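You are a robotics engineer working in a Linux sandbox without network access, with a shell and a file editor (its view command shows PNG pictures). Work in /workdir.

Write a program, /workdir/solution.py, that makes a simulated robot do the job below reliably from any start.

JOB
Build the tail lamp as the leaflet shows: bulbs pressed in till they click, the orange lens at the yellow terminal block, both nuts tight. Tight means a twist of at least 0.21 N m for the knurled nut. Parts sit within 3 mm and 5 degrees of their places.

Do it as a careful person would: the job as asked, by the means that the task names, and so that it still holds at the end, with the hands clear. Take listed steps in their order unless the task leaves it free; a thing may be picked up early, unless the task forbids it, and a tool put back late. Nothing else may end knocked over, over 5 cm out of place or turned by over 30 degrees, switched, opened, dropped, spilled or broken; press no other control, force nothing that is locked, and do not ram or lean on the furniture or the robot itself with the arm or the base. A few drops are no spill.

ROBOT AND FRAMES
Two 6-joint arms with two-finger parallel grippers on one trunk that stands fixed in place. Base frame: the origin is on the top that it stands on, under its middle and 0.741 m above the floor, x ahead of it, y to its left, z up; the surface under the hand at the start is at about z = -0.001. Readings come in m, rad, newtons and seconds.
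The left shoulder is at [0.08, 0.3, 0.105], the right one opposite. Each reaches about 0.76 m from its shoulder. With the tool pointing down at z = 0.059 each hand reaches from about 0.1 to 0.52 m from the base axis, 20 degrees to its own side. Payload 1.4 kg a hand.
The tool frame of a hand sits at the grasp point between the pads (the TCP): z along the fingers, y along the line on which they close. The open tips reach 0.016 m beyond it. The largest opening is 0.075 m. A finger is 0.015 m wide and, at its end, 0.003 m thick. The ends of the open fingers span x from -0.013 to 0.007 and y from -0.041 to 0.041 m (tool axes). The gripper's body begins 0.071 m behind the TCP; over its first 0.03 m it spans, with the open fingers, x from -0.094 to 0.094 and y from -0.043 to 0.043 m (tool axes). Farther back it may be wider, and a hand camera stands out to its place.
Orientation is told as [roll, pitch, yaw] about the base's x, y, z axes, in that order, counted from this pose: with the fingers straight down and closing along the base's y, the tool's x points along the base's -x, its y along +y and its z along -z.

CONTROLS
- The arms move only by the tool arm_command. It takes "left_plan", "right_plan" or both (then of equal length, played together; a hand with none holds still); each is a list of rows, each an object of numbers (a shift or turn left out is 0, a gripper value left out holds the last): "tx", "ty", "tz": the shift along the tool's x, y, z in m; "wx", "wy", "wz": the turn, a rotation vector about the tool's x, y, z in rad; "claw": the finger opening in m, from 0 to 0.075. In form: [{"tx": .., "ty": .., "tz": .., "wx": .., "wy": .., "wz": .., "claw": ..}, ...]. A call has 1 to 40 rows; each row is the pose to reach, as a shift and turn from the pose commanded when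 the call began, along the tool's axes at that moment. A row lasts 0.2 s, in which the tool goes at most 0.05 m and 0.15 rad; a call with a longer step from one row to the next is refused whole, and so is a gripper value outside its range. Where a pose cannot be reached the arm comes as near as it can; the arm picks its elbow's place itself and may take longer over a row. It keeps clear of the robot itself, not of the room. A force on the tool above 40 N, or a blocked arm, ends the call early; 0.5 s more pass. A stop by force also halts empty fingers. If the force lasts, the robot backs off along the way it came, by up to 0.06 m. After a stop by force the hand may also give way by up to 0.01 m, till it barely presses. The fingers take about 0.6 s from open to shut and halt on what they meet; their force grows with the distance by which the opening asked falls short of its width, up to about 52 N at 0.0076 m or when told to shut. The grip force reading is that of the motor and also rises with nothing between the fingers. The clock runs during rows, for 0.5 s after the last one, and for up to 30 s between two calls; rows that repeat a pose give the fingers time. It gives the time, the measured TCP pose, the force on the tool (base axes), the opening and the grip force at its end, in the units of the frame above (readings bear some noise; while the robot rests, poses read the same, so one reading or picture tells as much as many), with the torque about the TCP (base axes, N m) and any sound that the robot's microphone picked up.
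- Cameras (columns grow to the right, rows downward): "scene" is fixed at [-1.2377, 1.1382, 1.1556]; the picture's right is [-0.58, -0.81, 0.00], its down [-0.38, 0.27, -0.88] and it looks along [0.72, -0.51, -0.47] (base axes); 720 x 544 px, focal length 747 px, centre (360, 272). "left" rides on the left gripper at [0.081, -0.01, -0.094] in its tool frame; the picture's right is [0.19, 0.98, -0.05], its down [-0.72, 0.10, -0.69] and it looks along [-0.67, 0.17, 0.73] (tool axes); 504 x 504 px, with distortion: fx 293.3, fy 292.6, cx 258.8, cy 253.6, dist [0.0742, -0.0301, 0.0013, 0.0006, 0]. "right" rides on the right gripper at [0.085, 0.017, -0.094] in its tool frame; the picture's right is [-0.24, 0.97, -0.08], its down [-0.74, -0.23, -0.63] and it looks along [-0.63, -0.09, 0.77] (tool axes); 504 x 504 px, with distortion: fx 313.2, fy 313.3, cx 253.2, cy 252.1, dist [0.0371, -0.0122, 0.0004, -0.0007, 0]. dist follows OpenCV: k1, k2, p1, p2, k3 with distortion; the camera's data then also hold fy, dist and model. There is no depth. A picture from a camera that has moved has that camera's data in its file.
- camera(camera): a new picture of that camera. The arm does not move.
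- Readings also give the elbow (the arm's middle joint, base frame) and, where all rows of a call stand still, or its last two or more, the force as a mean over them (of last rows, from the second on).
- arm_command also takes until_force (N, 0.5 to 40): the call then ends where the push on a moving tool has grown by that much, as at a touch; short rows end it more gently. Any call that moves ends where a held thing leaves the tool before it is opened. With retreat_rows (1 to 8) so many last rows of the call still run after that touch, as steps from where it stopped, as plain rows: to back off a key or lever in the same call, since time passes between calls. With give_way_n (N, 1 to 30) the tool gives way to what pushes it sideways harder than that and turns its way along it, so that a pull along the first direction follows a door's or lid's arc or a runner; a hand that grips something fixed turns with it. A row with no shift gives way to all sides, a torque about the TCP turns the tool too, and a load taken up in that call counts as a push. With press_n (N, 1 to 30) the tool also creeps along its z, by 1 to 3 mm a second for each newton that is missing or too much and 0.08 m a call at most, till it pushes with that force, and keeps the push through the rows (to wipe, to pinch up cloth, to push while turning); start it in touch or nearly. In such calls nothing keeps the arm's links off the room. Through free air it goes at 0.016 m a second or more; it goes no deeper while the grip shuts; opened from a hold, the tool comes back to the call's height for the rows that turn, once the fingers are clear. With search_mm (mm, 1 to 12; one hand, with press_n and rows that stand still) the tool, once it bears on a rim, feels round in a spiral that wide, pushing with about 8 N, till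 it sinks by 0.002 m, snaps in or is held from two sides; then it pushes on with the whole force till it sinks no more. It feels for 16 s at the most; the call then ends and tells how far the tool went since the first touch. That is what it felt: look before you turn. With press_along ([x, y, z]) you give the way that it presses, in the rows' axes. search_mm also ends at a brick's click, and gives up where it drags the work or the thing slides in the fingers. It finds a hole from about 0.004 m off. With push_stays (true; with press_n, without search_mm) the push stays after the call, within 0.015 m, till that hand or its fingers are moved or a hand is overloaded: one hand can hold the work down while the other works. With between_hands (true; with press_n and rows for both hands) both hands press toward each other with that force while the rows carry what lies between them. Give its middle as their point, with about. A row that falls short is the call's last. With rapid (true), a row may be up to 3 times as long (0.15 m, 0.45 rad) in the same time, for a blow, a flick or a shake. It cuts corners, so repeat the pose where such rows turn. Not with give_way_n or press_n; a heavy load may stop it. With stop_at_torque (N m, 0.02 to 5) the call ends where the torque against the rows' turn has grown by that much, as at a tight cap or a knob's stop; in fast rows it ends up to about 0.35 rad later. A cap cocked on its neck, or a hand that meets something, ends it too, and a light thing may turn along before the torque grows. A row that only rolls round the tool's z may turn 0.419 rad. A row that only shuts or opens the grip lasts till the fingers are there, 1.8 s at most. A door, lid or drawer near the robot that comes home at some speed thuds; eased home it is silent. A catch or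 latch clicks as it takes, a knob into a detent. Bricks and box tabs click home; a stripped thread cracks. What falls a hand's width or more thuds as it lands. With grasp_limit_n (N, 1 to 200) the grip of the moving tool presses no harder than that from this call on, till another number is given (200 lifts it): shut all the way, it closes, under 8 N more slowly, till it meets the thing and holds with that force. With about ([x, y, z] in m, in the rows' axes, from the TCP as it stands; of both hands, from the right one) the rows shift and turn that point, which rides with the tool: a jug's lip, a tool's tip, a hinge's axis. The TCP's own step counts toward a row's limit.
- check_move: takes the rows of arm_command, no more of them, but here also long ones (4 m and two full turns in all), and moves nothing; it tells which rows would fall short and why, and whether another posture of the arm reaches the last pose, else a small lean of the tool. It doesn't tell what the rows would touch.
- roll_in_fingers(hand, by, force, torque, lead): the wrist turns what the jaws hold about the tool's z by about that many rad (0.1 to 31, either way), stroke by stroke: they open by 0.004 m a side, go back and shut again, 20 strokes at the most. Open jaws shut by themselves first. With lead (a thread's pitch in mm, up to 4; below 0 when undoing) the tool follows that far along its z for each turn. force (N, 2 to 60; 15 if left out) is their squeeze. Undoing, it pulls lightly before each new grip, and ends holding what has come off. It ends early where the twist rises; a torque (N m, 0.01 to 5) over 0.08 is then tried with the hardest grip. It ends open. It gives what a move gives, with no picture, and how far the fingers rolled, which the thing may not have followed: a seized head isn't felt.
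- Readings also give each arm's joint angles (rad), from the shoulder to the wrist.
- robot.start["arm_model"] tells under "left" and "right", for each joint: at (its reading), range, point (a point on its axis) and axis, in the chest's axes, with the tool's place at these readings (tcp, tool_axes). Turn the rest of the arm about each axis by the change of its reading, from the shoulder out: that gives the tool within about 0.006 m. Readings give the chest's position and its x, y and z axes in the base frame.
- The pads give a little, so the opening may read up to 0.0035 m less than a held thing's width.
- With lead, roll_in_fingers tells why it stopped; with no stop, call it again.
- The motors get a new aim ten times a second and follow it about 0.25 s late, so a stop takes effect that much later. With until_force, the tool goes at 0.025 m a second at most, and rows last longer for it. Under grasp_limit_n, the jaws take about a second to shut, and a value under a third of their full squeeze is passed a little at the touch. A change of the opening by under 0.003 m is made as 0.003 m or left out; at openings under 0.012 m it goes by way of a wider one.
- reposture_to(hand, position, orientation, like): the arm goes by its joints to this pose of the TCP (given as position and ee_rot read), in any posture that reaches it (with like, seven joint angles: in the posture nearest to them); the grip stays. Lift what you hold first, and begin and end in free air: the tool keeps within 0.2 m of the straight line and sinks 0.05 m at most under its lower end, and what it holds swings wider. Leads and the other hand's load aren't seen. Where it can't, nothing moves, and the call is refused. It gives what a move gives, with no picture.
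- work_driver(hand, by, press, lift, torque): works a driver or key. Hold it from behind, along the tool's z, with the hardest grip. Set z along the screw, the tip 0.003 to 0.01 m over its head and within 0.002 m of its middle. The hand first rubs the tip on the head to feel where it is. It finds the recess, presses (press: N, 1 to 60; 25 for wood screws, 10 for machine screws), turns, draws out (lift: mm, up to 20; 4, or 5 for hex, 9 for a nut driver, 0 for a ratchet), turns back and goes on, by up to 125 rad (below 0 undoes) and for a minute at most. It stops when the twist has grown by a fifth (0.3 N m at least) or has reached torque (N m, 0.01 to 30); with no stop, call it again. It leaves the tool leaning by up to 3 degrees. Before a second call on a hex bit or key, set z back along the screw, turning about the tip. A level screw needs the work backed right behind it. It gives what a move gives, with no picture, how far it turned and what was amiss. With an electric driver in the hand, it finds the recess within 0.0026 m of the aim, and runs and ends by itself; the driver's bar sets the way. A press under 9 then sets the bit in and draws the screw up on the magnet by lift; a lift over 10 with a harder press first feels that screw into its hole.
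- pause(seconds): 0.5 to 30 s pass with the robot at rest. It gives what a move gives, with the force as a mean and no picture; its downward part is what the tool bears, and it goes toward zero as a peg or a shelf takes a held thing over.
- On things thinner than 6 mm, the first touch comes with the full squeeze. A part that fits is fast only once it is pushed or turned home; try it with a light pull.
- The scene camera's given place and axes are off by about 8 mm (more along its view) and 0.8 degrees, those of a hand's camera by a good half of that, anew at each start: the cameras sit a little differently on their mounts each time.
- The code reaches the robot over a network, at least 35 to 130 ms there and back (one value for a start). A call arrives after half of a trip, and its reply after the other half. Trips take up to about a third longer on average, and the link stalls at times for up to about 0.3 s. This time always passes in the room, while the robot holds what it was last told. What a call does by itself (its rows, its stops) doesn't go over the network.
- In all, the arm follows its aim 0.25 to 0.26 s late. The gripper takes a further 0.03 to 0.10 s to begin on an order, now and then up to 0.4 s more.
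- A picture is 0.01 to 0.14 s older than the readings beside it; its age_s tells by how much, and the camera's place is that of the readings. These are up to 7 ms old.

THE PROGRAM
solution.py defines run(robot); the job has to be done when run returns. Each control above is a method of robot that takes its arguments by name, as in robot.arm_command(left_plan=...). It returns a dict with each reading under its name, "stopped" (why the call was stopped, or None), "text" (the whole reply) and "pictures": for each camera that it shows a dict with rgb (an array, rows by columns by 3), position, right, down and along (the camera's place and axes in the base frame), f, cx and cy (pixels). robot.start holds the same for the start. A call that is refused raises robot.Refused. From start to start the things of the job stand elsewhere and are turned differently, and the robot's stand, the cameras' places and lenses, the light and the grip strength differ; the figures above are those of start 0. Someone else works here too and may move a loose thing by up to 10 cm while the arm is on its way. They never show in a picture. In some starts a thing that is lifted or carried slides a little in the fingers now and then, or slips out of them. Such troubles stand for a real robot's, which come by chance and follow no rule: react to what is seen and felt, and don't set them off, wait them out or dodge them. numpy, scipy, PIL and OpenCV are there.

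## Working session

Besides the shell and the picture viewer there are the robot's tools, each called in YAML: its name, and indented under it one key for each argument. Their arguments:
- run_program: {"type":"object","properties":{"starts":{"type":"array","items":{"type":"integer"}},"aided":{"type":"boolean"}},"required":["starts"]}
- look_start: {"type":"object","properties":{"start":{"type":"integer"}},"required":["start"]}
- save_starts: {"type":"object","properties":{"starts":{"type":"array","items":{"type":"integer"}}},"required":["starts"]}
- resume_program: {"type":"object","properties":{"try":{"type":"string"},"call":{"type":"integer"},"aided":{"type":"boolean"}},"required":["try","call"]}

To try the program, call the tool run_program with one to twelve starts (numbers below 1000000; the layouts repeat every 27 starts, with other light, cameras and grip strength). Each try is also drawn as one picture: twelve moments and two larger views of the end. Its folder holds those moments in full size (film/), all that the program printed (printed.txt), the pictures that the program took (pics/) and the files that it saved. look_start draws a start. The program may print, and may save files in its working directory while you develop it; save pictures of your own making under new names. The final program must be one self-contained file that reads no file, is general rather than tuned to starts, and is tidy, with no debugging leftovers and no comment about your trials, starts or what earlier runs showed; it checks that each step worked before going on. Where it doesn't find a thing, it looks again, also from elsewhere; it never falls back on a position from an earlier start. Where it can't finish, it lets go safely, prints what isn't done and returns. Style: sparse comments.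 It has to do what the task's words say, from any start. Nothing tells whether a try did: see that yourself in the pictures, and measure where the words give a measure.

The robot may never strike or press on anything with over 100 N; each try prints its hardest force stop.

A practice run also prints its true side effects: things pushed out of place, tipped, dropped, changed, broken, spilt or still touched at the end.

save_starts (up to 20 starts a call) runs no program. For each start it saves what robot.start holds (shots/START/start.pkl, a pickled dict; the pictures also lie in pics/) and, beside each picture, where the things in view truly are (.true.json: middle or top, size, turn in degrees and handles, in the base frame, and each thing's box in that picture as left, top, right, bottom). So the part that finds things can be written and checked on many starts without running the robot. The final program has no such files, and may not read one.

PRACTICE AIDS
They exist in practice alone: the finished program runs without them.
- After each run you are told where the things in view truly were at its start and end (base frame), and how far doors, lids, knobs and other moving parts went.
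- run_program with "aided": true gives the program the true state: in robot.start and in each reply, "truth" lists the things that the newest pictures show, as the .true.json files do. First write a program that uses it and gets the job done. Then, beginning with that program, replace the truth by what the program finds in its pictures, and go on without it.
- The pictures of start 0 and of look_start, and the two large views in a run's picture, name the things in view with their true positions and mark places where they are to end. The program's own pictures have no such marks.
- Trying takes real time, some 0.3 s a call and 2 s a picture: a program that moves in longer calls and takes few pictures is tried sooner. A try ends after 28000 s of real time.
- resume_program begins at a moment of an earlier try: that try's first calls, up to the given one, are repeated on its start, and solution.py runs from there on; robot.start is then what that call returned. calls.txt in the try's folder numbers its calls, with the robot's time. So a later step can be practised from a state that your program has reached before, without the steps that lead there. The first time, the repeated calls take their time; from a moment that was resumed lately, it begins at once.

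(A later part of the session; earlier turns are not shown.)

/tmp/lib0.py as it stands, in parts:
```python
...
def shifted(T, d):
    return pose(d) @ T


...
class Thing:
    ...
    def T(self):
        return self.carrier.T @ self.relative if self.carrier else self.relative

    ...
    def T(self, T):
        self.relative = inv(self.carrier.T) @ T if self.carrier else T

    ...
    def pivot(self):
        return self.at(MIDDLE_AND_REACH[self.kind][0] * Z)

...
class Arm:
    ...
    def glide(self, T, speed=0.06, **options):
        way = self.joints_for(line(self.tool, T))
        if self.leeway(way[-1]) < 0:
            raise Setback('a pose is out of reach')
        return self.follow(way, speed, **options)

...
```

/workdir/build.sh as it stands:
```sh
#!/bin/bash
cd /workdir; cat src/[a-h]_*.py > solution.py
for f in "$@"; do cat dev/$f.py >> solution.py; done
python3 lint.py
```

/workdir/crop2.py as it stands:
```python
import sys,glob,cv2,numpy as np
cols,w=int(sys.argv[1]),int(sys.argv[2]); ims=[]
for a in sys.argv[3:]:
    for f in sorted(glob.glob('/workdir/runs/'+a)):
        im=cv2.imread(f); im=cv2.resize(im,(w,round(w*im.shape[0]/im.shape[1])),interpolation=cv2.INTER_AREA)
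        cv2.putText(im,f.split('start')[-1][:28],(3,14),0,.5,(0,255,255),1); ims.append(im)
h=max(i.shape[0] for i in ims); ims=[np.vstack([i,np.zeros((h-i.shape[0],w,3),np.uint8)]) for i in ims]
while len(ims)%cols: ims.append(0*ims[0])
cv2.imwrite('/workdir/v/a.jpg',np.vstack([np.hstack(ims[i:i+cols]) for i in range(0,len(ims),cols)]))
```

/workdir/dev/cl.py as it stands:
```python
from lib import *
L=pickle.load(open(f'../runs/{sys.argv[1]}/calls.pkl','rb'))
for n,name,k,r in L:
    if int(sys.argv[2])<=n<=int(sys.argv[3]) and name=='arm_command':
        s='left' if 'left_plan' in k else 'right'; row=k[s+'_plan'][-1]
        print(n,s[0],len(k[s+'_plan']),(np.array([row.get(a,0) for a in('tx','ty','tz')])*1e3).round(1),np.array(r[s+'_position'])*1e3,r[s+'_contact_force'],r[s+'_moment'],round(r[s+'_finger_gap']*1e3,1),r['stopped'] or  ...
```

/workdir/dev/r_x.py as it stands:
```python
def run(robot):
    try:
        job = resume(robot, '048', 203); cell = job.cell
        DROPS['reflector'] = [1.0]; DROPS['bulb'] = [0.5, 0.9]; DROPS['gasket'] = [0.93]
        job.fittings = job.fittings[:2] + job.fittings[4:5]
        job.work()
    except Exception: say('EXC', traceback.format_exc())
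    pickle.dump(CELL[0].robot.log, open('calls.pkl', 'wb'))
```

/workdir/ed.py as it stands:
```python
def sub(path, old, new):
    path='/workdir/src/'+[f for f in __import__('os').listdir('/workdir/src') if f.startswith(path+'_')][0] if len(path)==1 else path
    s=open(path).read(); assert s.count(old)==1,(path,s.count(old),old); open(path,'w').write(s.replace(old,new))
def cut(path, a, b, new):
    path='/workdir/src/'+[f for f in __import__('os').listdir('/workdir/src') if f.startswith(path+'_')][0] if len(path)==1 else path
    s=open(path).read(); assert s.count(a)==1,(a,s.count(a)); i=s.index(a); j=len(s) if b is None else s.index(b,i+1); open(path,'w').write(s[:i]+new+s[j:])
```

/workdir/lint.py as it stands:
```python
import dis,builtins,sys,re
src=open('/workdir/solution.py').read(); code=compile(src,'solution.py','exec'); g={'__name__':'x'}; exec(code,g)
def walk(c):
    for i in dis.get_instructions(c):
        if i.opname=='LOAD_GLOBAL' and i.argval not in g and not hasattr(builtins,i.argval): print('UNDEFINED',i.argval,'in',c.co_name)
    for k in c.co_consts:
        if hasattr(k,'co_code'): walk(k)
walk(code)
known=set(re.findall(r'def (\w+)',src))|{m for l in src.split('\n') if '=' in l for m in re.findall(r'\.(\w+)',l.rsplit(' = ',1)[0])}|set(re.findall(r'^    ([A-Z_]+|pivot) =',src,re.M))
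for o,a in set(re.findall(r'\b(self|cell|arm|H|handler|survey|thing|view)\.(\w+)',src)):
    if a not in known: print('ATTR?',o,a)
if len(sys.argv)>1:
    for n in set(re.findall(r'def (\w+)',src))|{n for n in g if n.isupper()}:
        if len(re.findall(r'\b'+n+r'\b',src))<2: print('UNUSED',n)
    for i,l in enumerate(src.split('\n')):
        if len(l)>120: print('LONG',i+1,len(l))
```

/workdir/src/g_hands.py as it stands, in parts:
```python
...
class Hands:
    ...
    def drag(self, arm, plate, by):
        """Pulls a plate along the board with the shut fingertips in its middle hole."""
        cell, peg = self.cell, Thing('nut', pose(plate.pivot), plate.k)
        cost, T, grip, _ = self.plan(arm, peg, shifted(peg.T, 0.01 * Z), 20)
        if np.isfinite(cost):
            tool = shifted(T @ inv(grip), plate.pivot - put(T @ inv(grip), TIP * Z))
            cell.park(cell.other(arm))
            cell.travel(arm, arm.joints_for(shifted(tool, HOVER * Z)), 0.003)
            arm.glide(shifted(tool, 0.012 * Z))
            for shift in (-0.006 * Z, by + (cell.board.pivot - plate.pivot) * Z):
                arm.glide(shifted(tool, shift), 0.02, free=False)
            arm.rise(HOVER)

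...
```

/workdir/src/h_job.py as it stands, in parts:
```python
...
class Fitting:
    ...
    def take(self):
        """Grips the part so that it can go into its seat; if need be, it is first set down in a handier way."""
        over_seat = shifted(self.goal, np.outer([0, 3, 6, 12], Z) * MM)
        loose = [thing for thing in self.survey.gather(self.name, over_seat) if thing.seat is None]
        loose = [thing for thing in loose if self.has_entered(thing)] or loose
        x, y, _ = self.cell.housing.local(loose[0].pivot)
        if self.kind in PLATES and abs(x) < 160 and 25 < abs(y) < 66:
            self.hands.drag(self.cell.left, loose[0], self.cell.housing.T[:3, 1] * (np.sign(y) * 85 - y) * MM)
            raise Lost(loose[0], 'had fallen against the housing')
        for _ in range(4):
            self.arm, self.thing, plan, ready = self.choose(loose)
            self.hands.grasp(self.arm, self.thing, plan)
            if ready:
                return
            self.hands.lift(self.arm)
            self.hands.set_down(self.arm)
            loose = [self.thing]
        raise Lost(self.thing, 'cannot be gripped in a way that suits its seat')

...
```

```bash
cd /workdir; cat src/b_shapes.py | head -120; cat src/c_arm.py
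```

```text
# ---------------------------------------------------------------- shapes, in mm at nominal size

def circle(centre, r):
    a = np.linspace(0, 2 * np.pi, int(10 + 1.1 * r), endpoint=False)
    N = np.c_[np.cos(a), np.sin(a), 0 * a]
    return np.asarray(centre) + r * N, N


def along_rim(N):
    return N[:, [1, 0, 2]] * [-1, 1, 0]


def stroke(a, b, n):
    a, b = np.array(a, float), np.array(b, float)
    return a + np.outer((np.arange(n) + 0.5) / n, b - a), np.tile(unit(b - a), (n, 1))


def joined(pieces):
    return tuple(np.concatenate(column) for column in zip(*pieces))


def span(start, step, low, high):
    step = np.where(np.abs(step) < 1e-9, 1e-9, step)
    a, b = (low - start) / step, (high - start) / step
    return np.minimum(a, b), np.maximum(a, b)


def chord(start, step, r):
    a, b = (step ** 2).sum(-1) + 1e-12, step @ start
    root = np.sqrt(np.maximum(b * b - a * (start @ start - r * r), 0))
    return (-b - root) / a, (-b + root) / a


def overlap(*spans):
    """Where rays from the eye (0) to their points (1) are inside all of the spans."""
    low, high = np.max([s[0] for s in spans], 0), np.min([s[1] for s in spans], 0)
    return np.maximum(low, 0), np.minimum(high, 1)


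def outside(a, b):
    return np.hypot(np.maximum(a, 0), np.maximum(b, 0)) + np.minimum(np.maximum(a, b), 0)


class Drum:
    def __init__(self, r, z0, z1, x=0.0, rims=(0, 1), bore=0.0):
        self.r, self.z, self.c, self.rims, self.bore = r, (z0, z1), np.array([x, 0.0]), rims, bore

    def edges(self, eye):
        d = eye[:2] - self.c
        half = np.arccos(min(1, self.r / (norm(d) + 1e-9)))
        pieces = []
        for a in np.arctan2(d[1], d[0]) + np.array([-half, half]):
            x, y = self.c + self.r * np.array([np.cos(a), np.sin(a)])
            count = int((self.z[1] - self.z[0]) * norm(d) / norm(eye - [*self.c, self.z[0]]) / 2) if half else 0
            pieces.append(stroke((x, y, self.z[0]), (x, y, self.z[1]), count))
        for end in self.rims:
            for r in filter(None, (self.r, self.bore)):
                P, N = circle([*self.c, self.z[end]], r)
                pieces.append((P, along_rim(N)))
        return joined(pieces)

    def hides(self, eye, P):
        d = P - eye
        low, high = overlap(chord(eye[:2] - self.c, d[:, :2], self.r - 0.2),
                            span(eye[2], d[:, 2], self.z[0] + 0.2, self.z[1] - 0.2))
        return low < high

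    def distance(self, P):
        return outside(norm(P[..., :2] - self.c, axis=-1) - self.r,
                       np.maximum(self.z[0] - P[..., 2], P[..., 2] - self.z[1]))


class Ball:
    """A sphere or the cap of one above a floor; with some fullness its outline is that of a barrel."""

    def __init__(self, r, z, floor=-np.inf, fullness=0.0):
        self.r, self.c, self.floor, self.fullness = r, z * Z, floor, fullness

    def edges(self, eye):
        e = eye - self.c
        k = min(self.r / norm(e), 0.99)
        R, N = swing(Z, e), circle(0 * Z, 2 * self.r)[1]
        n = (N * np.sqrt(1 - k * k) + k * Z) @ R.T
        parts = np.c_[norm(n[:, :2], axis=1), np.abs(n[:, 2])] + 1e-9
        power = 2 - self.fullness
        gain = (parts / norm(parts, power, axis=1, keepdims=True)) ** (power - 1) / parts
        P = self.c + self.r * n * gain[:, [0, 0, 1]]
        keep = P[:, 2] > self.floor
        return P[keep], (along_rim(N) @ R.T)[keep]

    def hides(self, eye, P):
        d = P - eye
        low, high = overlap(chord(eye - self.c, d, self.r - 0.2), span(eye[2], d[:, 2], self.floor + 0.2, 1e9))
        return low < high

    def distance(self, P):
        return np.maximum(norm(P - self.c, axis=-1) - self.r, self.floor - P[..., 2])


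class Slab:
    """A flat block with rounded corners and holes along its middle line. Lips are holes that show no wall."""

    def __init__(self, a, b, z0, z1, corner=0.5, at=(0, 0), holes=(), lips=(), rims=(0, 1), step=7.0):
        self.half, self.z, self.corner, self.c = np.array([a, b]), (z0, z1), corner, np.array(at, float)
        self.holes, self.lips, self.rims = holes, lips, rims
        pieces = []
        for sign in (1, -1):
            for p, q in (((a - corner, b, 0), (corner - a, b, 0)), ((a, corner - b, 0), (a, b - corner, 0))):
                length = norm(np.subtract(p, q))
                P, T = stroke(sign * np.array(p), sign * np.array(q), int(length / step + min(length / 8, 4)) + 1)
                pieces.append((P, -along_rim(T)))
        if corner > 4:
            N = circle(0 * Z, 2)[1] @ about(Z, np.pi / 12)
            pieces.append((np.sign(N) * [a - corner, b - corner, 0] + corner * N, N))
        for x, r in (*holes, *lips):
            P, N = circle(x * X, r)
            pieces.append((P, -N))
        P, self.N = joined(pieces)
        self.wall = (z1 - z0) * (np.arange(len(P), 0, -1) > sum(len(circle(Z, r)[0]) for _, r in lips))
        self.P = P + [*at, 0]
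# ---------------------------------------------------------------- one arm

class Arm:
    """Kinematics and motion. Joint angles are as the motors read them; poses are the calibrated ones."""
    JOINTS = [0, 1, 3, 4, 5, 6]
    SQUARE = np.array([0, 0, 1, 1, 1, 0]) * np.pi / 2
    ELBOW_NEARLY_STRAIGHT = 0.42
    STIFFNESS = np.array([80, 80, 80, 10, 10, 10])  # N m per rad
    DRAG = np.array([4.5, 3.5, 2.8, 5.5, 7, 6.5]) * 1e-3  # rad
    DRAG_UNDER_WEIGHT = np.array([0, 1.06, 1.1, 2.1, 8.3, 0]) * 1e-3  # rad per N m
    SCATTER = 0.002
    SAG = np.array([0, 0.7, 1.5, 4.1, 5.5, 0]) * 1e-3  # rad per N m that the motors don't see
    PLAY_UNDER_WEIGHT = np.array([0, 4.5, 0, 1.9, 2.6, 0]) * 1e-3
    PLAY = np.array([2.8, 0.7, 0.2, 0.4, 0.9, 1.0]) * 1e-3

    def __init__(self, robot, side):
        self.robot, self.side = robot, side
        start = robot.start
        model = start['arm_model'][side]
        self.limits = np.array(model['range'])[self.JOINTS]
        self.limits[2, 0] = self.ELBOW_NEARLY_STRAIGHT
        self.measure_links(model, np.array(start['chest position']))
        self.read(start)
        self.aim, self.play, self.bias = self.q.copy(), np.zeros(6), np.zeros(6)
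        self.mount = inv(self.reading) @ View(start['pictures'][side]).T
        self.stand, self.offset, self.trim = np.eye(4), np.zeros(6), np.eye(4)
        self.mask_margin = 14
        self.held = self.grip = None
        self.clicked = self.placed = False
        self.at_rest = True
        self.unsure, self.ahead = 0.0, []

    def measure_links(self, model, chest):
        T, points, axes = np.eye(4), [], []
        for j, angle in zip(self.JOINTS, self.SQUARE):
            point, axis = model['point'][j] + chest, unit(np.array(model['axis'][j]))
            points.append(put(T, point))
            axes.append(T[:3, :3] @ axis)
            T = T @ twist(np.r_[0, 0, 0, axis * (angle - model['at'][j])], point)
        self.points, self.axes = np.array(points), np.round(axes)
        self.home = pose(put(T, model['tcp'] + chest), FINGERS_DOWN)
        self.points[4] = self.points[5] = [points[5][0], points[5][1], points[4][2]]
        self.base = self.points[0] * [1, 1, 0]

    def links(self, q):
        T, frames = np.eye(4), []
        for j in range(6):
            R = about(self.axes[j], q[..., j] - self.SQUARE[j])
            T = T @ pose(self.points[j] - R @ self.points[j], R)
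            frames.append(T)
        return frames

    def forward(self, q):
        return self.links(q)[5] @ self.home

    def jacobian(self, q, point):
        frames = self.links(q)
        axes = np.array([T[:3, :3] @ a for T, a in zip(frames, self.axes)])
        points = np.array([put(T, p) for T, p in zip(frames, self.points)])
        return np.vstack([np.cross(axes, point - points).T, axes.T])

    def inverse(self, T):
        M = T @ inv(self.home)
        shoulder, elbow, wrist, hub = (complex(p[0], -p[2]) for p in self.points[1:5] - self.base)
        w = put(M, self.points[4]) - self.base
        heading = np.arctan2(w[..., 1], w[..., 0])
        R = about(Z, -heading) @ M[..., :3, :3]
        pitch = np.arctan2(R[..., 0, 2], R[..., 2, 2])
        goal = np.hypot(w[..., 0], w[..., 1]) - 1j * w[..., 2] - (hub - wrist) * np.exp(1j * pitch) - shoulder
        upper, fore = elbow - shoulder, wrist - elbow
        cosine = (abs(goal) ** 2 - abs(upper) ** 2 - abs(fore) ** 2) / (2 * abs(upper * fore))
        bend = np.arccos(np.clip(cosine, -1, 1)) - np.angle(fore / upper)
        lean = np.angle(goal / (upper + fore * np.exp(1j * bend)))
        angles = [heading, lean, bend, pitch - lean - bend, -np.arcsin(np.clip(R[..., 1, 2], -1, 1)),
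                  np.arctan2(R[..., 1, 0], R[..., 1, 1])]
        return np.stack(angles, -1) * self.axes.sum(1) + self.SQUARE

    def weight(self, q):
        frames = self.links(q)
        P = [put(T, p) for T, p in zip(frames, self.points)]
        masses = [(0, P[0]), (1.3, (P[1] + P[2]) / 2), (1.0, (P[2] + P[3]) / 2), (0.45, (P[3] + P[4]) / 2),
                  (0.4, P[5]), (0.8, put(frames[5] @ self.home, [-0.04, 0, -0.1]))]
        moments = [np.cross(sum(m * (at - P[j]) for m, at in masses[j:]), -9.81 * Z) for j in range(6)]
        return np.stack([(T[..., :3, :3] @ a * M).sum(-1) for T, a, M in zip(frames, self.axes, moments)], -1)

    def friction(self, q):
        """How far each joint trails its aim."""
        return self.DRAG + self.DRAG_UNDER_WEIGHT * np.abs(self.weight(q))

    def burden(self, q):
        """How far the joints' aims have to lead to bear what is held."""
        if self.held is None:
            return np.zeros(6)
        J = self.jacobian(q + self.offset, (self.tool_at(q) @ self.grip)[:3, 3])
        return J[2] * WEIGHT.get(self.held.kind, 0) / self.STIFFNESS

    def sag(self, q):
        torque = self.weight(q)
        return self.SAG * torque + self.PLAY_UNDER_WEIGHT * np.tanh(torque / 0.1)

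    def tool_at(self, q):
        return self.trim @ self.stand @ self.forward(q + self.offset + self.sag(q))

    def joints_for(self, T):
        q = self.inverse(inv(self.trim @ self.stand) @ T) - self.offset
        return q - self.sag(q)

    @property
    def tool(self):
        return self.tool_at(self.q + self.play)

    def leeway(self, q):
        """The least room that a joint has to its end."""
        return np.minimum(q - self.limits[:, 0], self.limits[:, 1] - q).min(-1)

    def feasible(self, q, margin=0.02):
        return np.clip(q, self.limits[:, 0] + margin, self.limits[:, 1] - margin)

    def balls(self, q, gap):
        """Centres and radii of balls that stand for the hand and the arm; the camera's comes first."""
        frames = [self.trim @ self.stand @ T for T in self.links(q + self.offset + self.sag(q))]
        hand = np.vstack([[*put(self.mount, -0.013 * Z), 0.019], hand_balls(gap)])
        shoulder, elbow, wrist, hub = self.points[1:5]
        steps = np.linspace(0, 1, 6)[:, None]
        arm = [put(frames[1], shoulder + steps * (elbow - shoulder)),
               put(frames[2], wrist + steps * (elbow - wrist) * X), put(frames[3], [hub + 0.06 * X, wrist + 0.04 * X])]
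        centres = np.concatenate([put(frames[5] @ self.home, hand[:, :3])] + arm, -2)
        return centres, np.r_[hand[:, 3], np.full(14, 0.042)]

    def claimed(self):
        """The balls for the arm as it stands and in the postures that it is about to take."""
        centres, radii = self.balls(np.vstack([self.q, *self.ahead]), self.gap)
        return centres.reshape(-1, 3), np.tile(radii, len(centres))

    def read(self, reply):
        value = lambda name: np.array(reply[f'{self.side}_{name}'], float)
        self.reading = pose(value('position'), Rotation.from_euler('xyz', value('ee_rot')).as_matrix() @ FINGERS_DOWN)
        self.q = self.inverse(self.reading)
        self.gap, self.force, self.moment = float(value('finger_gap')), value('contact_force'), value('moment')

    def listen(self, reply):
        self.clicked |= any(sound in str(reply.get('heard')) for sound in ('snap', 'click'))
        return reply

    def note(self, reply):
        self.read(self.listen(reply))
        if self.held:
            self.held.T = self.tool @ self.grip
        return reply

    def rows(self, aims):
        relative = inv(self.forward(self.aim)) @ self.forward(np.array(aims))
        turns = turn_of(relative)
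        for before, v in zip(turns, turns[1:]):
            if norm(v - before) > np.pi:
                v -= 2 * np.pi * unit(v)
        keys = ('tx', 'ty', 'tz', 'wx', 'wy', 'wz')
        return [dict(zip(keys, row)) for row in np.c_[relative[:, :3, 3], turns].round(7).tolist()]

    def command(self, rows, **options):
        self.placed = self.at_rest = False
        return self.note(self.robot.arm_command(**{self.side + '_plan': rows}, **options))

    def rest(self):
        if not self.at_rest:
            self.note(self.robot.pause(seconds=0.5))
            self.at_rest = True

    def send(self, aims, claw=None, **options):
        """Runs the joint aims as rows, and tells whether all of them were carried out."""
        for first in range(0, len(aims), 40):
            part = aims[first:first + 40]
            rows = [row if claw is None else dict(row, claw=float(claw)) for row in self.rows(part)]
            reply = self.command(rows, **options)
            if reply['stopped'] or 'out of reach' in reply['text']:
                self.aim, self.unsure = self.q.copy(), 0.8
                return False
            self.aim = np.array(part[-1])
            self.play = -self.PLAY * np.tanh((self.aim - self.q) / 0.003)
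        return True

    def allows(self, aims):
        rows = self.rows(np.array(aims)[np.linspace(0, len(aims) - 1, min(len(aims), 16)).astype(int)])
        try:
            return 'fall short' not in self.listen(self.robot.check_move(**{self.side + '_plan': rows}))['text']
        except self.robot.Refused:
            return False

    def ramp(self, aim, step=0.02):
        return list(np.linspace(self.aim, aim, int(np.abs(aim - self.aim).max() / step) + 2)[1:])

    def paced(self, way, speed):
        """Joint waypoints spaced out into rows that start and end gently."""
        way = np.vstack([self.q, way])
        dense = np.vstack([np.linspace(a, b, 8, endpoint=False) for a, b in zip(way, way[1:])] + [way[-1]])
        T = self.forward(dense)
        effort = np.maximum(norm(np.diff(T[:, :3, 3], axis=0), axis=1) / (0.2 * speed),
                            norm(turn_of(inv(T[:-1]) @ T[1:]), axis=1) / 0.1)
        effort = np.r_[0, np.cumsum(effort + 1e-9)]
        count = int(effort[-1]) + 3
        pace = np.minimum(np.minimum(np.arange(count), np.arange(count)[::-1]) + 1, 3)
        marks = np.cumsum(pace) / pace.sum() * effort[-1]
        return np.array([np.interp(marks, effort, dense[:, j]) for j in range(6)]).T

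    def follow(self, way, speed=0.15, **options):
        return self.trace(self.paced(way, speed), **options)

    def trace(self, path, claw=None, free=True, **options):
        """Moves through postures, one a row, each joint's aim leading by what its friction takes."""
        lead, aims = np.zeros(6), []
        for before, q, band in zip(np.vstack([self.q, path]), path, self.friction(path)):
            lead = np.clip(lead + 2 * (q - before), -band, band)
            aims.append(q + lead + self.bias)
        done = self.send(self.ramp(aims[0], 0.04) + aims[1:], claw, **options)
        if done and free:
            off = self.q + self.bias - self.aim
            off = np.where(np.abs(lead) >= band, self.q - path[-1], off - np.clip(off, -band, band))
            self.aim += self.unsure * off  # a stop leaves the commanded pose only roughly known
            self.bias -= 0.35 * (1 - self.unsure) * off
            self.unsure /= 1 + self.unsure
        return done

    def glide(self, T, speed=0.06, **options):
        way = self.joints_for(line(self.tool, T))
        if self.leeway(way[-1]) < 0:
            raise Setback('a pose is out of reach')
        return self.follow(way, speed, **options)

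    def rise(self, by, speed=0.04, free=True):
        self.follow(self.feasible(self.joints_for(line(self.tool, shifted(self.tool, by * Z)))), speed, free=free)

    def press(self, force, point):
        """Bears with that force on what the hand touches at the point, if the arm can in its posture."""
        lead = self.jacobian(self.q + self.offset, point)[:3].T @ force / self.STIFFNESS
        aims = self.ramp(self.q + self.bias + lead + np.clip(lead, -self.friction(self.q), self.friction(self.q)))
        return self.allows(aims) and self.send(aims)

    def relax(self):
        self.send(self.ramp(self.q + self.bias))

    def miss(self, T, points, tolerance):
        """How far points that ride with the tool are from where T has them, in tolerances, and its Jacobian.

        The tolerances are: sideways, in height, and in angle.
        """
        across, height, angle = tolerance
        now = put(self.tool, points)
        jacobians = [self.jacobian(self.q + self.offset, p) for p in now]
        W = np.diag(1 / np.array([across, across, height] * len(now) + [angle] * 3))
        return (W @ np.r_[(put(T, points) - now).ravel(), turn_of(T @ inv(self.tool))],
                W @ np.vstack([J[:3] for J in jacobians] + [jacobians[0][3:]]))

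    def error(self, T, points, tolerance):
        return norm(self.miss(T, points, tolerance)[0].reshape(-1, 3), axis=1).max()

    def settle(self, T, points, tolerance, tries=12, free=True):
        """Nudges as few joints as will do, till the points are within the tolerance."""
        extra = np.zeros(6)
        for _ in range(tries):
            if self.error(T, points, tolerance) < 1:
                return True
            miss, J = self.miss(T, points, tolerance)
            options = []
            for use in itertools.islice(itertools.product((0, 1), repeat=6), 1, None):
                A = J * use
                step = np.linalg.solve(A.T @ A + 200 * np.eye(6), A.T @ miss)
                options.append((-((A @ step - miss) ** 2).sum() - 0.4 * ((A * self.SCATTER) ** 2).sum(), step))
            step, before = best_of(options, 1)[0], self.q
            way = np.sign(step)
            lead = way * (self.friction(before) - 0.5 * self.SCATTER) + np.where(extra * way > 0, extra, 0)
            self.send([before + self.bias + step + lead])
            moved = self.q - before
            stuck = (way != 0) & (moved * way < 0.0008)
            extra = np.clip(np.where(stuck, extra + 0.0015 * way, 0), -0.006, 0.006)
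            if free:
                self.bias -= np.where(stuck | (way == 0), 0, 0.2 * (moved - step))
        return self.error(T, points, tolerance) < 1

    def fingers(self, gap, force=200):
        self.command([dict(claw=float(np.clip(gap, 0, 0.075)))] * 2, grasp_limit_n=force)
```

```bash
cd /workdir; python3 - <<'E'
from ed import *
sub('g', """            for shift in (-0.006 * Z, by + (cell.board.pivot - plate.pivot) * Z):
                arm.glide(shifted(tool, shift), 0.02, free=False)
""", """            for shift in (0 * by, by):
                arm.glide(shifted(tool, shift - 0.005 * Z), 0.02, free=False)
""")
sub('h', "np.sign(y) * 85 - y", "np.sign(y) * 90 - y")
E
./build.sh dbg hooks drop r_x; grep -n "reflector" src/b_shapes.py
```

```text
165:    'reflector': [Slab(128, 28, 0, 4, 8.5, holes=STUD_HOLES + [(x, 9) for x in SOCKETS])],
174:                    'leaflet': (0, 380), 'reflector': (2, 132), 'gasket': (3, 132), 'bezel': (2, 132),
176:PLATES = ('reflector', 'gasket', 'bezel')
180:WEIGHT = {'reflector': 1.6, 'bezel': 0.7, 'gasket': 0.2}  # N
```

resume_program:
  try: "048_start199"
  call: 203

```text
start 199: the program ran to its end; ended at 610 s after 230 calls; force stops 0; side effects: tl housing is still touched; tl reflector was dropped, not set down; picture: runs/051_start199/film.png
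truly, at the start (base frame, m): lamp housing middle [0.236, 0.144, 0.026], turned -93.0 degrees; reflector plate middle [0.209, -0.296, 0.014], turned -93.0 degrees; cork gasket middle [0.284, -0.3, 0.015], turned 87.0 degrees; lamp bezel middle [0.371, -0.299, 0.013], turned 91.0 degrees; orange lens middle [0.367, 0.056, 0.014], turned 74.0 degrees; red lens middle [0.444, 0.265, 0.011], turned 5.0 degrees; white lens middle [0.361, 0.165, 0.014], turned 157.0 degrees; push-in bulb middle [0.326, 0.275, 0.01], turned 80.0 degrees; push-in bulb middle [0.451, 0.351, 0.003], turned 3.0 degrees; knurled nut middle [0.325, 0.377, 0.008], turned 63.0 degrees; knurled nut middle [0.388, 0.381, 0.008], turned -50.0 degrees; plate board middle [0.28, -0.299, 0.003], turned -93.0 degrees; lamp board middle [0.307, 0.205, 0.001], turned -93.0 degrees; tail lamp leaflet middle [0.584, -0.054, 0.126], turned -94.0 degrees
truly, at the end (base frame, m): lamp housing middle [0.236, 0.144, 0.026], turned -93.0 degrees; reflector plate middle [0.244, 0.144, 0.025], turned -94.0 degrees; cork gasket middle [0.284, -0.301, 0.015], turned 87.0 degrees; lamp bezel middle [0.371, -0.299, 0.013], turned 91.0 degrees; orange lens middle [0.367, 0.056, 0.014], turned 74.0 degrees; red lens middle [0.444, 0.265, 0.011], turned 5.0 degrees; white lens middle [0.361, 0.165, 0.014], turned 157.0 degrees; push-in bulb middle [0.262, 0.309, 0.018], turned 98.0 degrees; push-in bulb middle [0.322, 0.276, 0.01], turned 146.0 degrees; knurled nut middle [0.325, 0.377, 0.008], turned 63.0 degrees; knurled nut middle [0.388, 0.381, 0.008], turned -50.0 degrees; lamp board middle [0.307, 0.205, 0.001], turned -93.0 degrees; tail lamp leaflet middle [0.584, -0.054, 0.126], turned -94.0 degrees; roof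 sign middle [0.186, 0.088, -0.358], turned -93.0 degrees; plate board middle [0.28, -0.299, 0.003], turned -93.0 degrees; ground plate middle [0.32, -0.016, -0.366], turned -93.0 degrees
```

```bash
cd /workdir; grep -v "settle\|CHECKP\|STEP\|observe" runs/051_start199/log.txt | cut -c1-170 | head -70; cd dev; python3 cl.py 051_start199 232 237
```

```text
214 SEARCH reflector [array([277.3 , 122.67,  19.13])] [0.85 0.42 0.41] cpu 7
220 PRINT Setback: the reflector had fallen against the housing.
231 SEARCH reflector [array([280.75, 122.36,  17.9 ])] [0.85 0.84 0.36] cpu 13
237 PRINT Setback: the reflector had fallen against the housing.
248 SEARCH reflector [array([283.62, 122.17,  17.03])] [0.86 0.86 0.38] cpu 21
254 PRINT Setback: the reflector had fallen against the housing.
265 SEARCH reflector [array([286.16, 121.93,  16.24])] [0.82 0.82 0.36] cpu 27
271 PRINT Setback: the reflector had fallen against the housing.
282 SEARCH reflector [array([293.09, 120.33,   4.4 ])] [0.85 0.85 0.43] cpu 34
288 PRINT Setback: the reflector had fallen against the housing.
299 SEARCH reflector [array([304.22, 120.21,   4.46])] [0.86 0.86 0.37] cpu 41
301 GRASP right reflector [304.22 120.21   4.46] [-0. -0.  1.] cost 4.9 tilt -20.0 gap 68
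  track grasp reflector 0.96 credit 0.98 [ 0.12 -0.2  -0.12 -4.52  4.57 -1.19]
314 PRINT Setback: the reflector could not be reached as it lies.
328 SEARCH reflector [array([304.23, 120.15,   4.35])] [0.89 0.89 0.32] cpu 49
330 GRASP right reflector [304.23 120.15   4.35] [-0.02 -0.    1.  ] cost 8.2 tilt -15.0 gap 60
  track grasp reflector 0.97 credit 0.98 [ 0.05 -0.47 -0.29 -1.47 20.23 -1.41]
346 LIFT reflector 17.2 [2.5, 3.3, -2.3] [-0.06, -0.03, 0.0]
350 DROP reflector [-0.64  0.38 98.42] ax [-0.32 -0.05] yaw 179.86
352 PRINT Setback: the right arm was stopped on its way.
363 SEARCH reflector [array([240.09, 146.87,  26.39])] [0.74 0.74 0.73] cpu 56
365 GRASP right reflector [240.09 146.87  26.39] [-0.01 -0.    1.  ] cost 5.4 tilt -20.0 gap 68
  track grasp reflector 0.80 credit 0.88 [-0.7   0.37 -0.23 -2.81 10.69  2.19]
378 PRINT Setback: the reflector was missed by the fingers.
392 SEARCH reflector [array([240.85, 146.87,  26.51])] [0.81 0.79 0.79] cpu 63
394 GRASP right reflector [240.85 146.87  26.51] [-0.02 -0.    1.  ] cost 7.2 tilt -15.0 gap 68
  track grasp reflector 0.86 credit 0.89 [-0.14 -0.32 -0.27 -2.03 12.69 -0.65]
407 PRINT Setback: the reflector was missed by the fingers.
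422 SEARCH reflector [array([240.96, 146.96,  26.81])] [0.68 0.66 0.64] cpu 69
424 GRASP right reflector [240.96 146.96  26.81] [ 0. -0.  1.] cost 11.9 tilt -15.0 gap 68
  track grasp reflector 0.91 credit 0.94 [-1.29  0.19 -0.65 -5.77 -4.58  2.84]
433 PRINT Setback: the reflector was missed by the fingers.
EXC Traceback (most recent call last):
  File "solution.py", line 2272, in run
    job.work()
    ~~~~~~~~^^
  File "solution.py", line 2052, in work
    raise Setback('too many attempts failed')
<run_path>.Setback: too many attempts failed

233 l 6 [  1.7 -19.1  93.6] [282.5 117.   71.5] [1.0, -0.3, 1.6] [0.0, 0.09, 0.0] 2.4  
234 l 5 [ 3.2 -1.  27.5] [283.5 116.6  44. ] [0.3, 0.0, 0.0] [0.02, 0.05, 0.01] 2.4  
235 l 7 [ 2.5 -0.4 16.7] [284.5 115.8  28.9] [0.5, -1.4, 1.4] [-0.01, 0.06, -0.02] 2.4  
236 l 13 [-48.1  -3.1   1.8] [329.1 113.9  26.8] [-3.8, 2.9, -0.4] [-0.06, -0.03, 0.06] 2.4  
237 l 8 [ -6.4  -1.2 -46.7] [329.5 113.3  65. ] [0.4, 0.1, -2.0] [0.01, -0.04, -0.02] 2.4  
```

```bash
cd /workdir; ls runs/051_start199/*.jpg | tail -8; python3 crop2.py 2 1400 '051_start199/o03[67]*' ; grep -n "STUD" src/b_shapes.py
```

```text
runs/051_start199/o0328_hunt_reflector.jpg
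runs/051_start199/o0335_grasp_reflector.jpg
runs/051_start199/o0363_hunt_reflector.jpg
runs/051_start199/o0370_grasp_reflector.jpg
runs/051_start199/o0392_hunt_reflector.jpg
runs/051_start199/o0399_grasp_reflector.jpg
runs/051_start199/o0422_hunt_reflector.jpg
runs/051_start199/o0429_grasp_reflector.jpg
151:SOCKETS, STUDS = (-56.0, 0.0, 56.0), (-112.0, 112.0)
152:DECK, STUD_TOP, BOARD = 25.0, 55.0, 8.0
156:STUD_HOLES = [(x, 3.25) for x in STUDS]
159:               + [Drum(2.85, DECK, STUD_TOP - 1.5, x, rims=()) for x in STUDS],
165:    'reflector': [Slab(128, 28, 0, 4, 8.5, holes=STUD_HOLES + [(x, 9) for x in SOCKETS])],
166:    'gasket': [Slab(128, 28, 0, 6, 8.5, holes=STUD_HOLES + [(x, 21) for x in SOCKETS])],
167:    'bezel': [Slab(128, 28, 0, 5, 8.5, holes=STUD_HOLES, lips=[(x, r) for x in SOCKETS for r in (21.7, 24.2)])],
```

View /workdir/v/a.jpg

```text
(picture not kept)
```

```bash
cd /workdir; python3 - <<'E'
from ed import *
sub('g', """            for shift in (0 * by, by):
                arm.glide(shifted(tool, shift - 0.005 * Z), 0.02, free=False)
""", """            depth = min(0.013, plate.pivot[2] - cell.board.T[2, 3] + 0.003)
            for shift in (0 * by, by):
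                arm.glide(shifted(tool, shift - depth * Z), 0.02, free=False)
""")
E
sed -i "s/DROPS\['reflector'\] = \[1.0\]; //" dev/r_x.py; ./build.sh dbg hooks drop r_x
```

```text
(no output)
```

resume_program:
  try: "048_start199"
  call: 203

```text
start 199: the program ran to its end; ended at 963 s after 508 calls; force stops 0; side effects: none; picture: runs/052_start199/film.png
truly, at the start (base frame, m): lamp housing middle [0.236, 0.144, 0.026], turned -93.0 degrees; reflector plate middle [0.209, -0.296, 0.014], turned -93.0 degrees; cork gasket middle [0.284, -0.3, 0.015], turned 87.0 degrees; lamp bezel middle [0.371, -0.299, 0.013], turned 91.0 degrees; orange lens middle [0.367, 0.056, 0.014], turned 74.0 degrees; red lens middle [0.444, 0.265, 0.011], turned 5.0 degrees; white lens middle [0.361, 0.165, 0.014], turned 157.0 degrees; push-in bulb middle [0.326, 0.275, 0.01], turned 80.0 degrees; push-in bulb middle [0.451, 0.351, 0.003], turned 3.0 degrees; knurled nut middle [0.325, 0.377, 0.008], turned 63.0 degrees; knurled nut middle [0.388, 0.381, 0.008], turned -50.0 degrees; plate board middle [0.28, -0.299, 0.003], turned -93.0 degrees; lamp board middle [0.307, 0.205, 0.001], turned -93.0 degrees; tail lamp leaflet middle [0.584, -0.054, 0.126], turned -94.0 degrees
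truly, at the end (base frame, m): lamp housing middle [0.236, 0.144, 0.026], turned -93.0 degrees; reflector plate middle [0.243, 0.144, 0.025], turned -93.0 degrees; cork gasket middle [0.244, 0.144, 0.03], turned 87.0 degrees; lamp bezel middle [0.371, -0.299, 0.013], turned 91.0 degrees; orange lens middle [0.367, 0.057, 0.014], turned 74.0 degrees; white lens middle [0.363, 0.166, 0.014], turned 157.0 degrees; push-in bulb middle [0.338, 0.246, 0.01], turned -105.0 degrees; push-in bulb middle [0.322, 0.276, 0.01], turned 147.0 degrees; push-in bulb middle [0.246, 0.196, 0.029], turned 41.0 degrees; knurled nut middle [0.325, 0.378, 0.008], turned 63.0 degrees; knurled nut middle [0.388, 0.381, 0.008], turned -50.0 degrees; lamp board middle [0.307, 0.205, 0.001], turned -93.0 degrees; tail lamp leaflet middle [0.584, -0.054, 0.126], turned -94.0 degrees; plate board middle [0.28, -0.299, 0.003], turned -93.0 degrees; roof sign middle [0.186, 0.088, -0.358], turned -93.0 degrees
```

```bash
cd /workdir; grep -v "settle\|CHECKP\|STEP\|observe" runs/052_start199/log.txt | cut -c1-150 | head -90; cd dev; python3 cl.py 052_start199 216 221
```

```text
214 SEARCH reflector [array([277.31, 122.68,  19.19])] [0.85 0.48 0.42] cpu 8
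220 PRINT Setback: the reflector had fallen against the housing.
231 SEARCH reflector [array([284.32, 121.89,  16.84])] [0.86 0.86 0.42] cpu 15
237 PRINT Setback: the reflector had fallen against the housing.
248 SEARCH reflector [array([288.29, 121.36,  15.64])] [0.85 0.85 0.43] cpu 22
254 PRINT Setback: the reflector had fallen against the housing.
265 SEARCH reflector [array([293.44, 120.68,   4.49])] [0.9  0.9  0.41] cpu 31
271 PRINT Setback: the reflector had fallen against the housing.
282 SEARCH reflector [array([301.82, 120.7 ,   4.28])] [0.76 0.76 0.35] cpu 38
284 GRASP right reflector [301.82 120.7    4.28] [-0.01 -0.    1.  ] cost 6.7 tilt -20.0 gap 68
  track grasp reflector 0.97 credit 1.04 [ 0.01 -0.19 -0.17 -2.22 14.   -1.72]
300 PRINT Setback: the reflector could not be reached as it lies.
314 SEARCH reflector [array([301.96, 120.71,   4.44])] [0.85 0.79 0.39] cpu 45
316 GRASP right reflector [301.96 120.71   4.44] [ 0. -0.  1.] cost 9.6 tilt -15.0 gap 62
  track grasp reflector 0.97 credit 0.98 [-0.32  0.13 -0.18 -5.35 -2.98  0.5 ]
328 PRINT Setback: the reflector could not be reached as it lies.
342 SEARCH reflector [array([301.84, 120.81,   4.36])] [0.89 0.88 0.36] cpu 53
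344 GRASP right reflector [301.84 120.81   4.36] [-0.02  0.    1.  ] cost 11.5 tilt -20.0 gap 68
  track grasp reflector 0.96 credit 0.97 [ 0.1  -0.17 -0.37  0.15  4.68 -0.28]
360 PRINT Setback: the reflector could not be reached as it lies.
374 SEARCH reflector [array([301.82, 120.81,   4.34])] [0.91 0.91 0.46] cpu 60
376 GRASP right reflector [301.82 120.81   4.34] [-0.03 -0.    1.  ] cost 17.1 tilt -15.0 gap 68
  track grasp reflector 0.97 credit 1.01 [ 0.19  0.17 -0.36 -3.66 24.48 -2.86]
392 PRINT Setback: the reflector could not be reached as it lies.
406 SEARCH reflector [array([301.9 , 120.75,   4.36])] [0.85 0.84 0.46] cpu 69
408 GRASP right reflector [301.9  120.75   4.36] [-0.01 -0.    1.  ] cost 16.8 tilt -15.0 gap 60
  track grasp reflector 0.95 credit 0.91 [ 0.06  0.39 -0.17 -1.82 10.79  0.42]
423 LIFT reflector 18.6 [-0.7, -0.9, -3.1] [-0.03, -0.05, 0.0]
  track verify reflector 0.85 credit 0.86 [-0.01 -0.02  0.01 -0.08 -3.19 -0.07]
449 VERIFY reflector 0.85 [ 0.14 -0.62 25.  ] ax [ 0.01 -0.19] yaw 179.98
451 GRASP left bulb [258.64 312.12  27.08] [0.07 0.04 1.  ] cost 1.5 tilt -5.0 gap 36
  track grasp bulb 0.85 credit 0.85 [-0.09  0.39  0.82 -1.89  0.48  0.34]
467 DROP bulb [-107.87   13.42   73.25] ax [ 0.68 -0.69] yaw 78.03
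469 PRINT Setback: the left arm was stopped on its way.
477 SEARCH bulb [array([341.54, 248.18,  13.29])] [0.69 0.65 0.52] cpu 77
477 GRASP left bulb [444.65 347.8    5.93] [-0.49 -0.84  0.22] cost 8.9 tilt 37.0 gap 36
  track grasp bulb 0.63 credit 0.63 [-0.72 -1.07  0.73  4.73 -3.11 -4.49]
499 GRASP left bulb [222.82 378.71  28.57] [-0.02  0.02  1.  ] cost 1.3 tilt 0.0 gap 36
  track grasp bulb 0.82 credit 0.82 [-0.33 -2.14 -0.08 17.17  2.23  0.87]
514 DROP bulb [-57.04  -0.71  71.37] ax [-0.16  0.22] yaw 41.61
516 PRINT Setback: the left arm was stopped on its way.
524 SEARCH bulb [array([240.48, 146.56,  35.13])] [0.6  0.58 0.54] cpu 81
524 GRASP left bulb [240.48 146.56  35.13] [0.02 0.01 1.  ] cost 3.3 tilt 0.0 gap 36
  track grasp bulb 0.75 credit 0.75 [-0.18  0.54 -0.15 -0.32 -0.19  0.01]
532 PRINT Setback: the bulb was missed by the fingers.
543 SEARCH bulb [array([230.77,  99.35,  33.87])] [0.63 0.6  0.54] cpu 84
543 GRASP left bulb [230.77  99.35  33.87] [-0.27  0.78  0.57] cost 8.5 tilt 41.0 gap 36
  track grasp bulb 0.62 credit 0.62 [ 0.43 -0.28 -0.09  0.21  0.07  0.03]
551 PRINT Setback: the bulb was missed by the fingers.
562 SEARCH bulb [] [0.49 0.48 0.44] cpu 87
570 SEARCH bulb [] [0.37 0.   0.  ] cpu 88
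578 SEARCH bulb [] [0.63 0.54 0.45] cpu 91
586 SEARCH bulb [] [0.5  0.39 0.33] cpu 92
594 SEARCH bulb [array([243.92, 198.26,  39.82])] [0.62 0.62 0.61] cpu 95
594 GRASP left bulb [243.92 198.26  39.82] [0.01 0.02 1.  ] cost 2.4 tilt 0.0 gap 36
  track grasp bulb 0.87 credit 0.87 [ 0.04  0.48  0.53 -0.06  1.37 -0.05]
609 arm_command {'heard': 'snap'}
  track verify bulb 0.87 credit 0.87 [ 0.07  0.05  0.2   1.72 18.89  0.69]
615 VERIFY bulb 0.87 [-56.18  -0.38  14.23] ax [0.04 1.09] yaw 105.11
617 GRASP right gasket [ 282.08 -296.98   16.81] [-0.02 -0.    1.  ] cost 4.9 tilt -20.0 gap 68
  track grasp gasket 0.97 credit 1.02 [ 0.32 -1.69 -0.36 -3.77  8.69 -2.8 ]
632 LIFT gasket 19.9 [-0.4, 1.1, -1.8] [-0.01, -0.01, -0.01]
636 DROP gasket [ 43.3   45.07 103.3 ] ax [-1.61 -0.42] yaw 179.84
638 PRINT Setback: the right arm was stopped on its way.
649 SEARCH gasket [array([282.84, 103.29,  18.88])] [0.87 0.37 0.2 ] cpu 104
655 PRINT Setback: the gasket had fallen against the housing.
666 SEARCH gasket [array([310.55, 101.87,   5.03])] [0.82 0.37 0.32] cpu 112
668 GRASP right gasket [310.55 101.87   5.03] [-0.01 -0.    1.  ] cost 11.2 tilt -15.0 gap 62
  track grasp gasket 0.96 credit 0.97 [ 0.2   0.27 -0.12 -0.36  4.57 -1.72]
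684 LIFT gasket 13.8 [-0.7, 0.3, -2.5] [0.03, 0.0, -0.01]
  track verify gasket 0.96 credit 1.00 [ 0.03  0.02 -0.03  0.11 -2.   -0.07]
711 VERIFY gasket 0.96 [-0.28  0.75 28.98] ax [ 0.03 -0.13] yaw 179.98
216 l 6 [  2.3 -34.3  85.1] [279.3 117.1  73.2] [-0.4, -0.1, 1.8] [0.0, 0.07, 0.06] 3.2  
217 l 5 [ 3.2 -0.7 27.7] [279. 117.  45.] [0.3, 0.1, 1.3] [-0.02, 0.05, -0.04] 3.2  
218 l 9 [ 2.8 -0.2 24.5] [282.1 115.8  29. ] [-0.2, 2.2, 6.5] [-0.04, 0.02, -0.01] 3.2  
219 l 14 [-51.4  -3.9   2.3] [323.7 113.7  21.5] [-2.8, 0.7, -0.3] [-0.03, 0.07, 0.02] 3.2  
220 l 8 [ -0.6  -1.9 -48.8] [323.1 112.9  61.2] [-0.3, 0.6, -2.1] [-0.01, -0.03, -0.01] 3.2  
221 l 1 [2.1 0.8 5.9] [323.6 113.2  60.9] [-2.6, 1.3, -2.1] [-0.02, -0.06, 0.01] 3.2  
```

```bash
cd /workdir; sed -n 145,260p src/b_shapes.py
```

```text
    def distance(self, P):
        q = np.abs(P[..., :2] - self.c) - self.half + self.corner
        return outside(outside(q[..., 0], q[..., 1]) - self.corner,
                       np.maximum(self.z[0] - P[..., 2], P[..., 2] - self.z[1]))


SOCKETS, STUDS = (-56.0, 0.0, 56.0), (-112.0, 112.0)
DECK, STUD_TOP, BOARD = 25.0, 55.0, 8.0
GLASS, GLASS_R = 25.7, 11.0
LEAFLET_LEAN = np.radians(60)
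BLOCK = np.array([-82.5, -38.0, 20.0])
STUD_HOLES = [(x, 3.25) for x in STUDS]
SHAPES = {
    'housing': [Slab(131, 30, 0, DECK, 8.4, holes=[(x, 7.45) for x in SOCKETS], rims=(1,))]
               + [Drum(2.85, DECK, STUD_TOP - 1.5, x, rims=()) for x in STUDS],
    'block': [Slab(16.5, 8, 3, BLOCK[2], at=BLOCK[:2], rims=()), Slab(13, 3, 9, 12, at=(BLOCK[0], -49), rims=())],
    'board': [Slab(204.3, 124.3, 0, 0.3, rims=(1,), step=9), Slab(210, 130, -BOARD, 0, rims=())],
    'holders': [Slab(13.5, 13.5, 0, 9, at=(-110, y), rims=()) for y in (-55, 0, 55)],
    'leaflet': [Slab(a, b, -3, 0, at=(0, y), rims=(1,), step=20)
                for a, b, y in ((210, 151, 151), (67.5, 132, 142), (204, 44, 142))],
    'reflector': [Slab(128, 28, 0, 4, 8.5, holes=STUD_HOLES + [(x, 9) for x in SOCKETS])],
    'gasket': [Slab(128, 28, 0, 6, 8.5, holes=STUD_HOLES + [(x, 21) for x in SOCKETS])],
    'bezel': [Slab(128, 28, 0, 5, 8.5, holes=STUD_HOLES, lips=[(x, r) for x in SOCKETS for r in (21.7, 24.2)])],
    'lens': [Drum(20.3, 0, 6.5, rims=(0,)), Drum(24.5, 6.5, 9), Drum(20.5, 9, 22), Ball(38, -10, 22)],
    'bulb': [Drum(7, 0, 16, rims=(0,)), Ball(GLASS_R, GLASS, fullness=0.2)],
    'glass': [Ball(GLASS_R, 0)],
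    'nut': [Drum(8, 0, 5.5, rims=(0,)), Drum(13, 5.5, 16, bore=2.8)],
}
MIDDLE_AND_REACH = {'housing': (20, 140), 'block': (20, 115), 'board': (0, 250), 'holders': (0, 145),
                    'leaflet': (0, 380), 'reflector': (2, 132), 'gasket': (3, 132), 'bezel': (2, 132),
                    'lens': (14, 27), 'bulb': (GLASS, 27), 'glass': (0, 12), 'nut': (10, 16)}
PLATES = ('reflector', 'gasket', 'bezel')
LOAD_BALLS = {'lens': np.array([(x, y, 12, 14) for x in (-9, 9) for y in (-9, 9)]), 'nut': np.array([(0, 0, 8, 15)]),
              'bulb': np.array([(0, 0, GLASS, GLASS_R), (0, 0, 6, 9)]),
              **dict.fromkeys(PLATES, grid(range(-120, 121, 20), (-22, 0, 22), (3,), (7,)))}
WEIGHT = {'reflector': 1.6, 'bezel': 0.7, 'gasket': 0.2}  # N


class Thing:
    def __init__(self, kind, T, k, name=None):
        self.kind, self.k, self.name, self.shape = kind, k, name or kind, SHAPES[kind]
        self.carrier, self.relative, self.seat = None, T, None

    @property
    def T(self):
        return self.carrier.T @ self.relative if self.carrier else self.relative

    @T.setter
    def T(self, T):
        self.relative = inv(self.carrier.T) @ T if self.carrier else T

    def ride(self, carrier):
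        """From now on the thing moves with the carrier, or by itself if that is None."""
        self.carrier, self.T = carrier, self.T
        return self

    def at(self, P):
        return put(self.T, np.asarray(P) * self.k)

    def local(self, P):
        return (P - self.T[:3, 3]) @ self.T[:3, :3] / self.k

    @property
    def pivot(self):
        return self.at(MIDDLE_AND_REACH[self.kind][0] * Z)

    @property
    def reach(self):
        return MIDDLE_AND_REACH[self.kind][1] * self.k

    @property
    def axis(self):
        return self.T[:3, 2]

    def hides(self, eye, P):
        eye, P = self.local(eye), self.local(P)
        return np.any([part.hides(eye, P) for part in self.shape], 0)

    def edges(self, eye):
        P, tangent = joined([part.edges(self.local(eye)) for part in self.shape])
        P = self.at(P)
        seen = ~self.hides(eye, P)
        return P[seen], tangent[seen] @ self.T[:3, :3].T

    def distance(self, P):
        P = self.local(P)
        return self.k * np.min([part.distance(P) for part in self.shape], 0)


# The hand, in mm in the tool's frame; a finger's y counts outward from its pad.
TIP, PAD = 0.016, 0.0115 * Z
FINGER_SECTIONS = [(16.5, -5, 3), (-6, -23, 6.5), (-30, -50, 17), (-44, -76, 24), (-51, -93, 29), (-63, -93, 29)]
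FINGER_BALLS = np.array(
    [(x, 1.5, 14.5, 1.6) for x in (5.5, 1.5, -3)] + [(x, 2, 9, 2.2) for x in (5, -1, -7)]
    + [(x, 2.5, 2, 2.7) for x in (4.5, -4, -12.5)] + [(x, 3, -7, 3.5) for x in (4, -8, -20)]
    + [(x, 5.5, -19, 6) for x in (2, -13, -28)] + [(x, 9, -35, 10) for x in (-2, -23, -44)]
    + [(x, y, -56, 8) for x in (0, -30, -60, -86) for y in (6, 21)])
BODY_BALLS = np.array([(x, y, -75, 13) for x in (-4, -40, -76) for y in (-31, 0, 31)]
                      + [(-44, 0, z, 33) for z in (-105, -135, -170)] + [(10, 0, -121, 12), (45, 0, -116, 14)])


def hand_balls(gap):
    fingers = [(FINGER_BALLS * MM + [0, gap / 2, 0, 0]) * [1, side, 1, 1] for side in (1, -1)]
    return np.vstack(fingers + [BODY_BALLS * MM])


def hand_hulls(gap):
    rings = [grid((7.3, x), (0, y), (z,)) * MM + gap / 2 * Y for z, x, y in FINGER_SECTIONS]
    hulls = [np.vstack(pair) * [1, side, 1] for pair in zip(rings, rings[1:]) for side in (1, -1)]
    return hulls + [grid((11, -90), (-48, 48), (-60, -87)) * MM]
```

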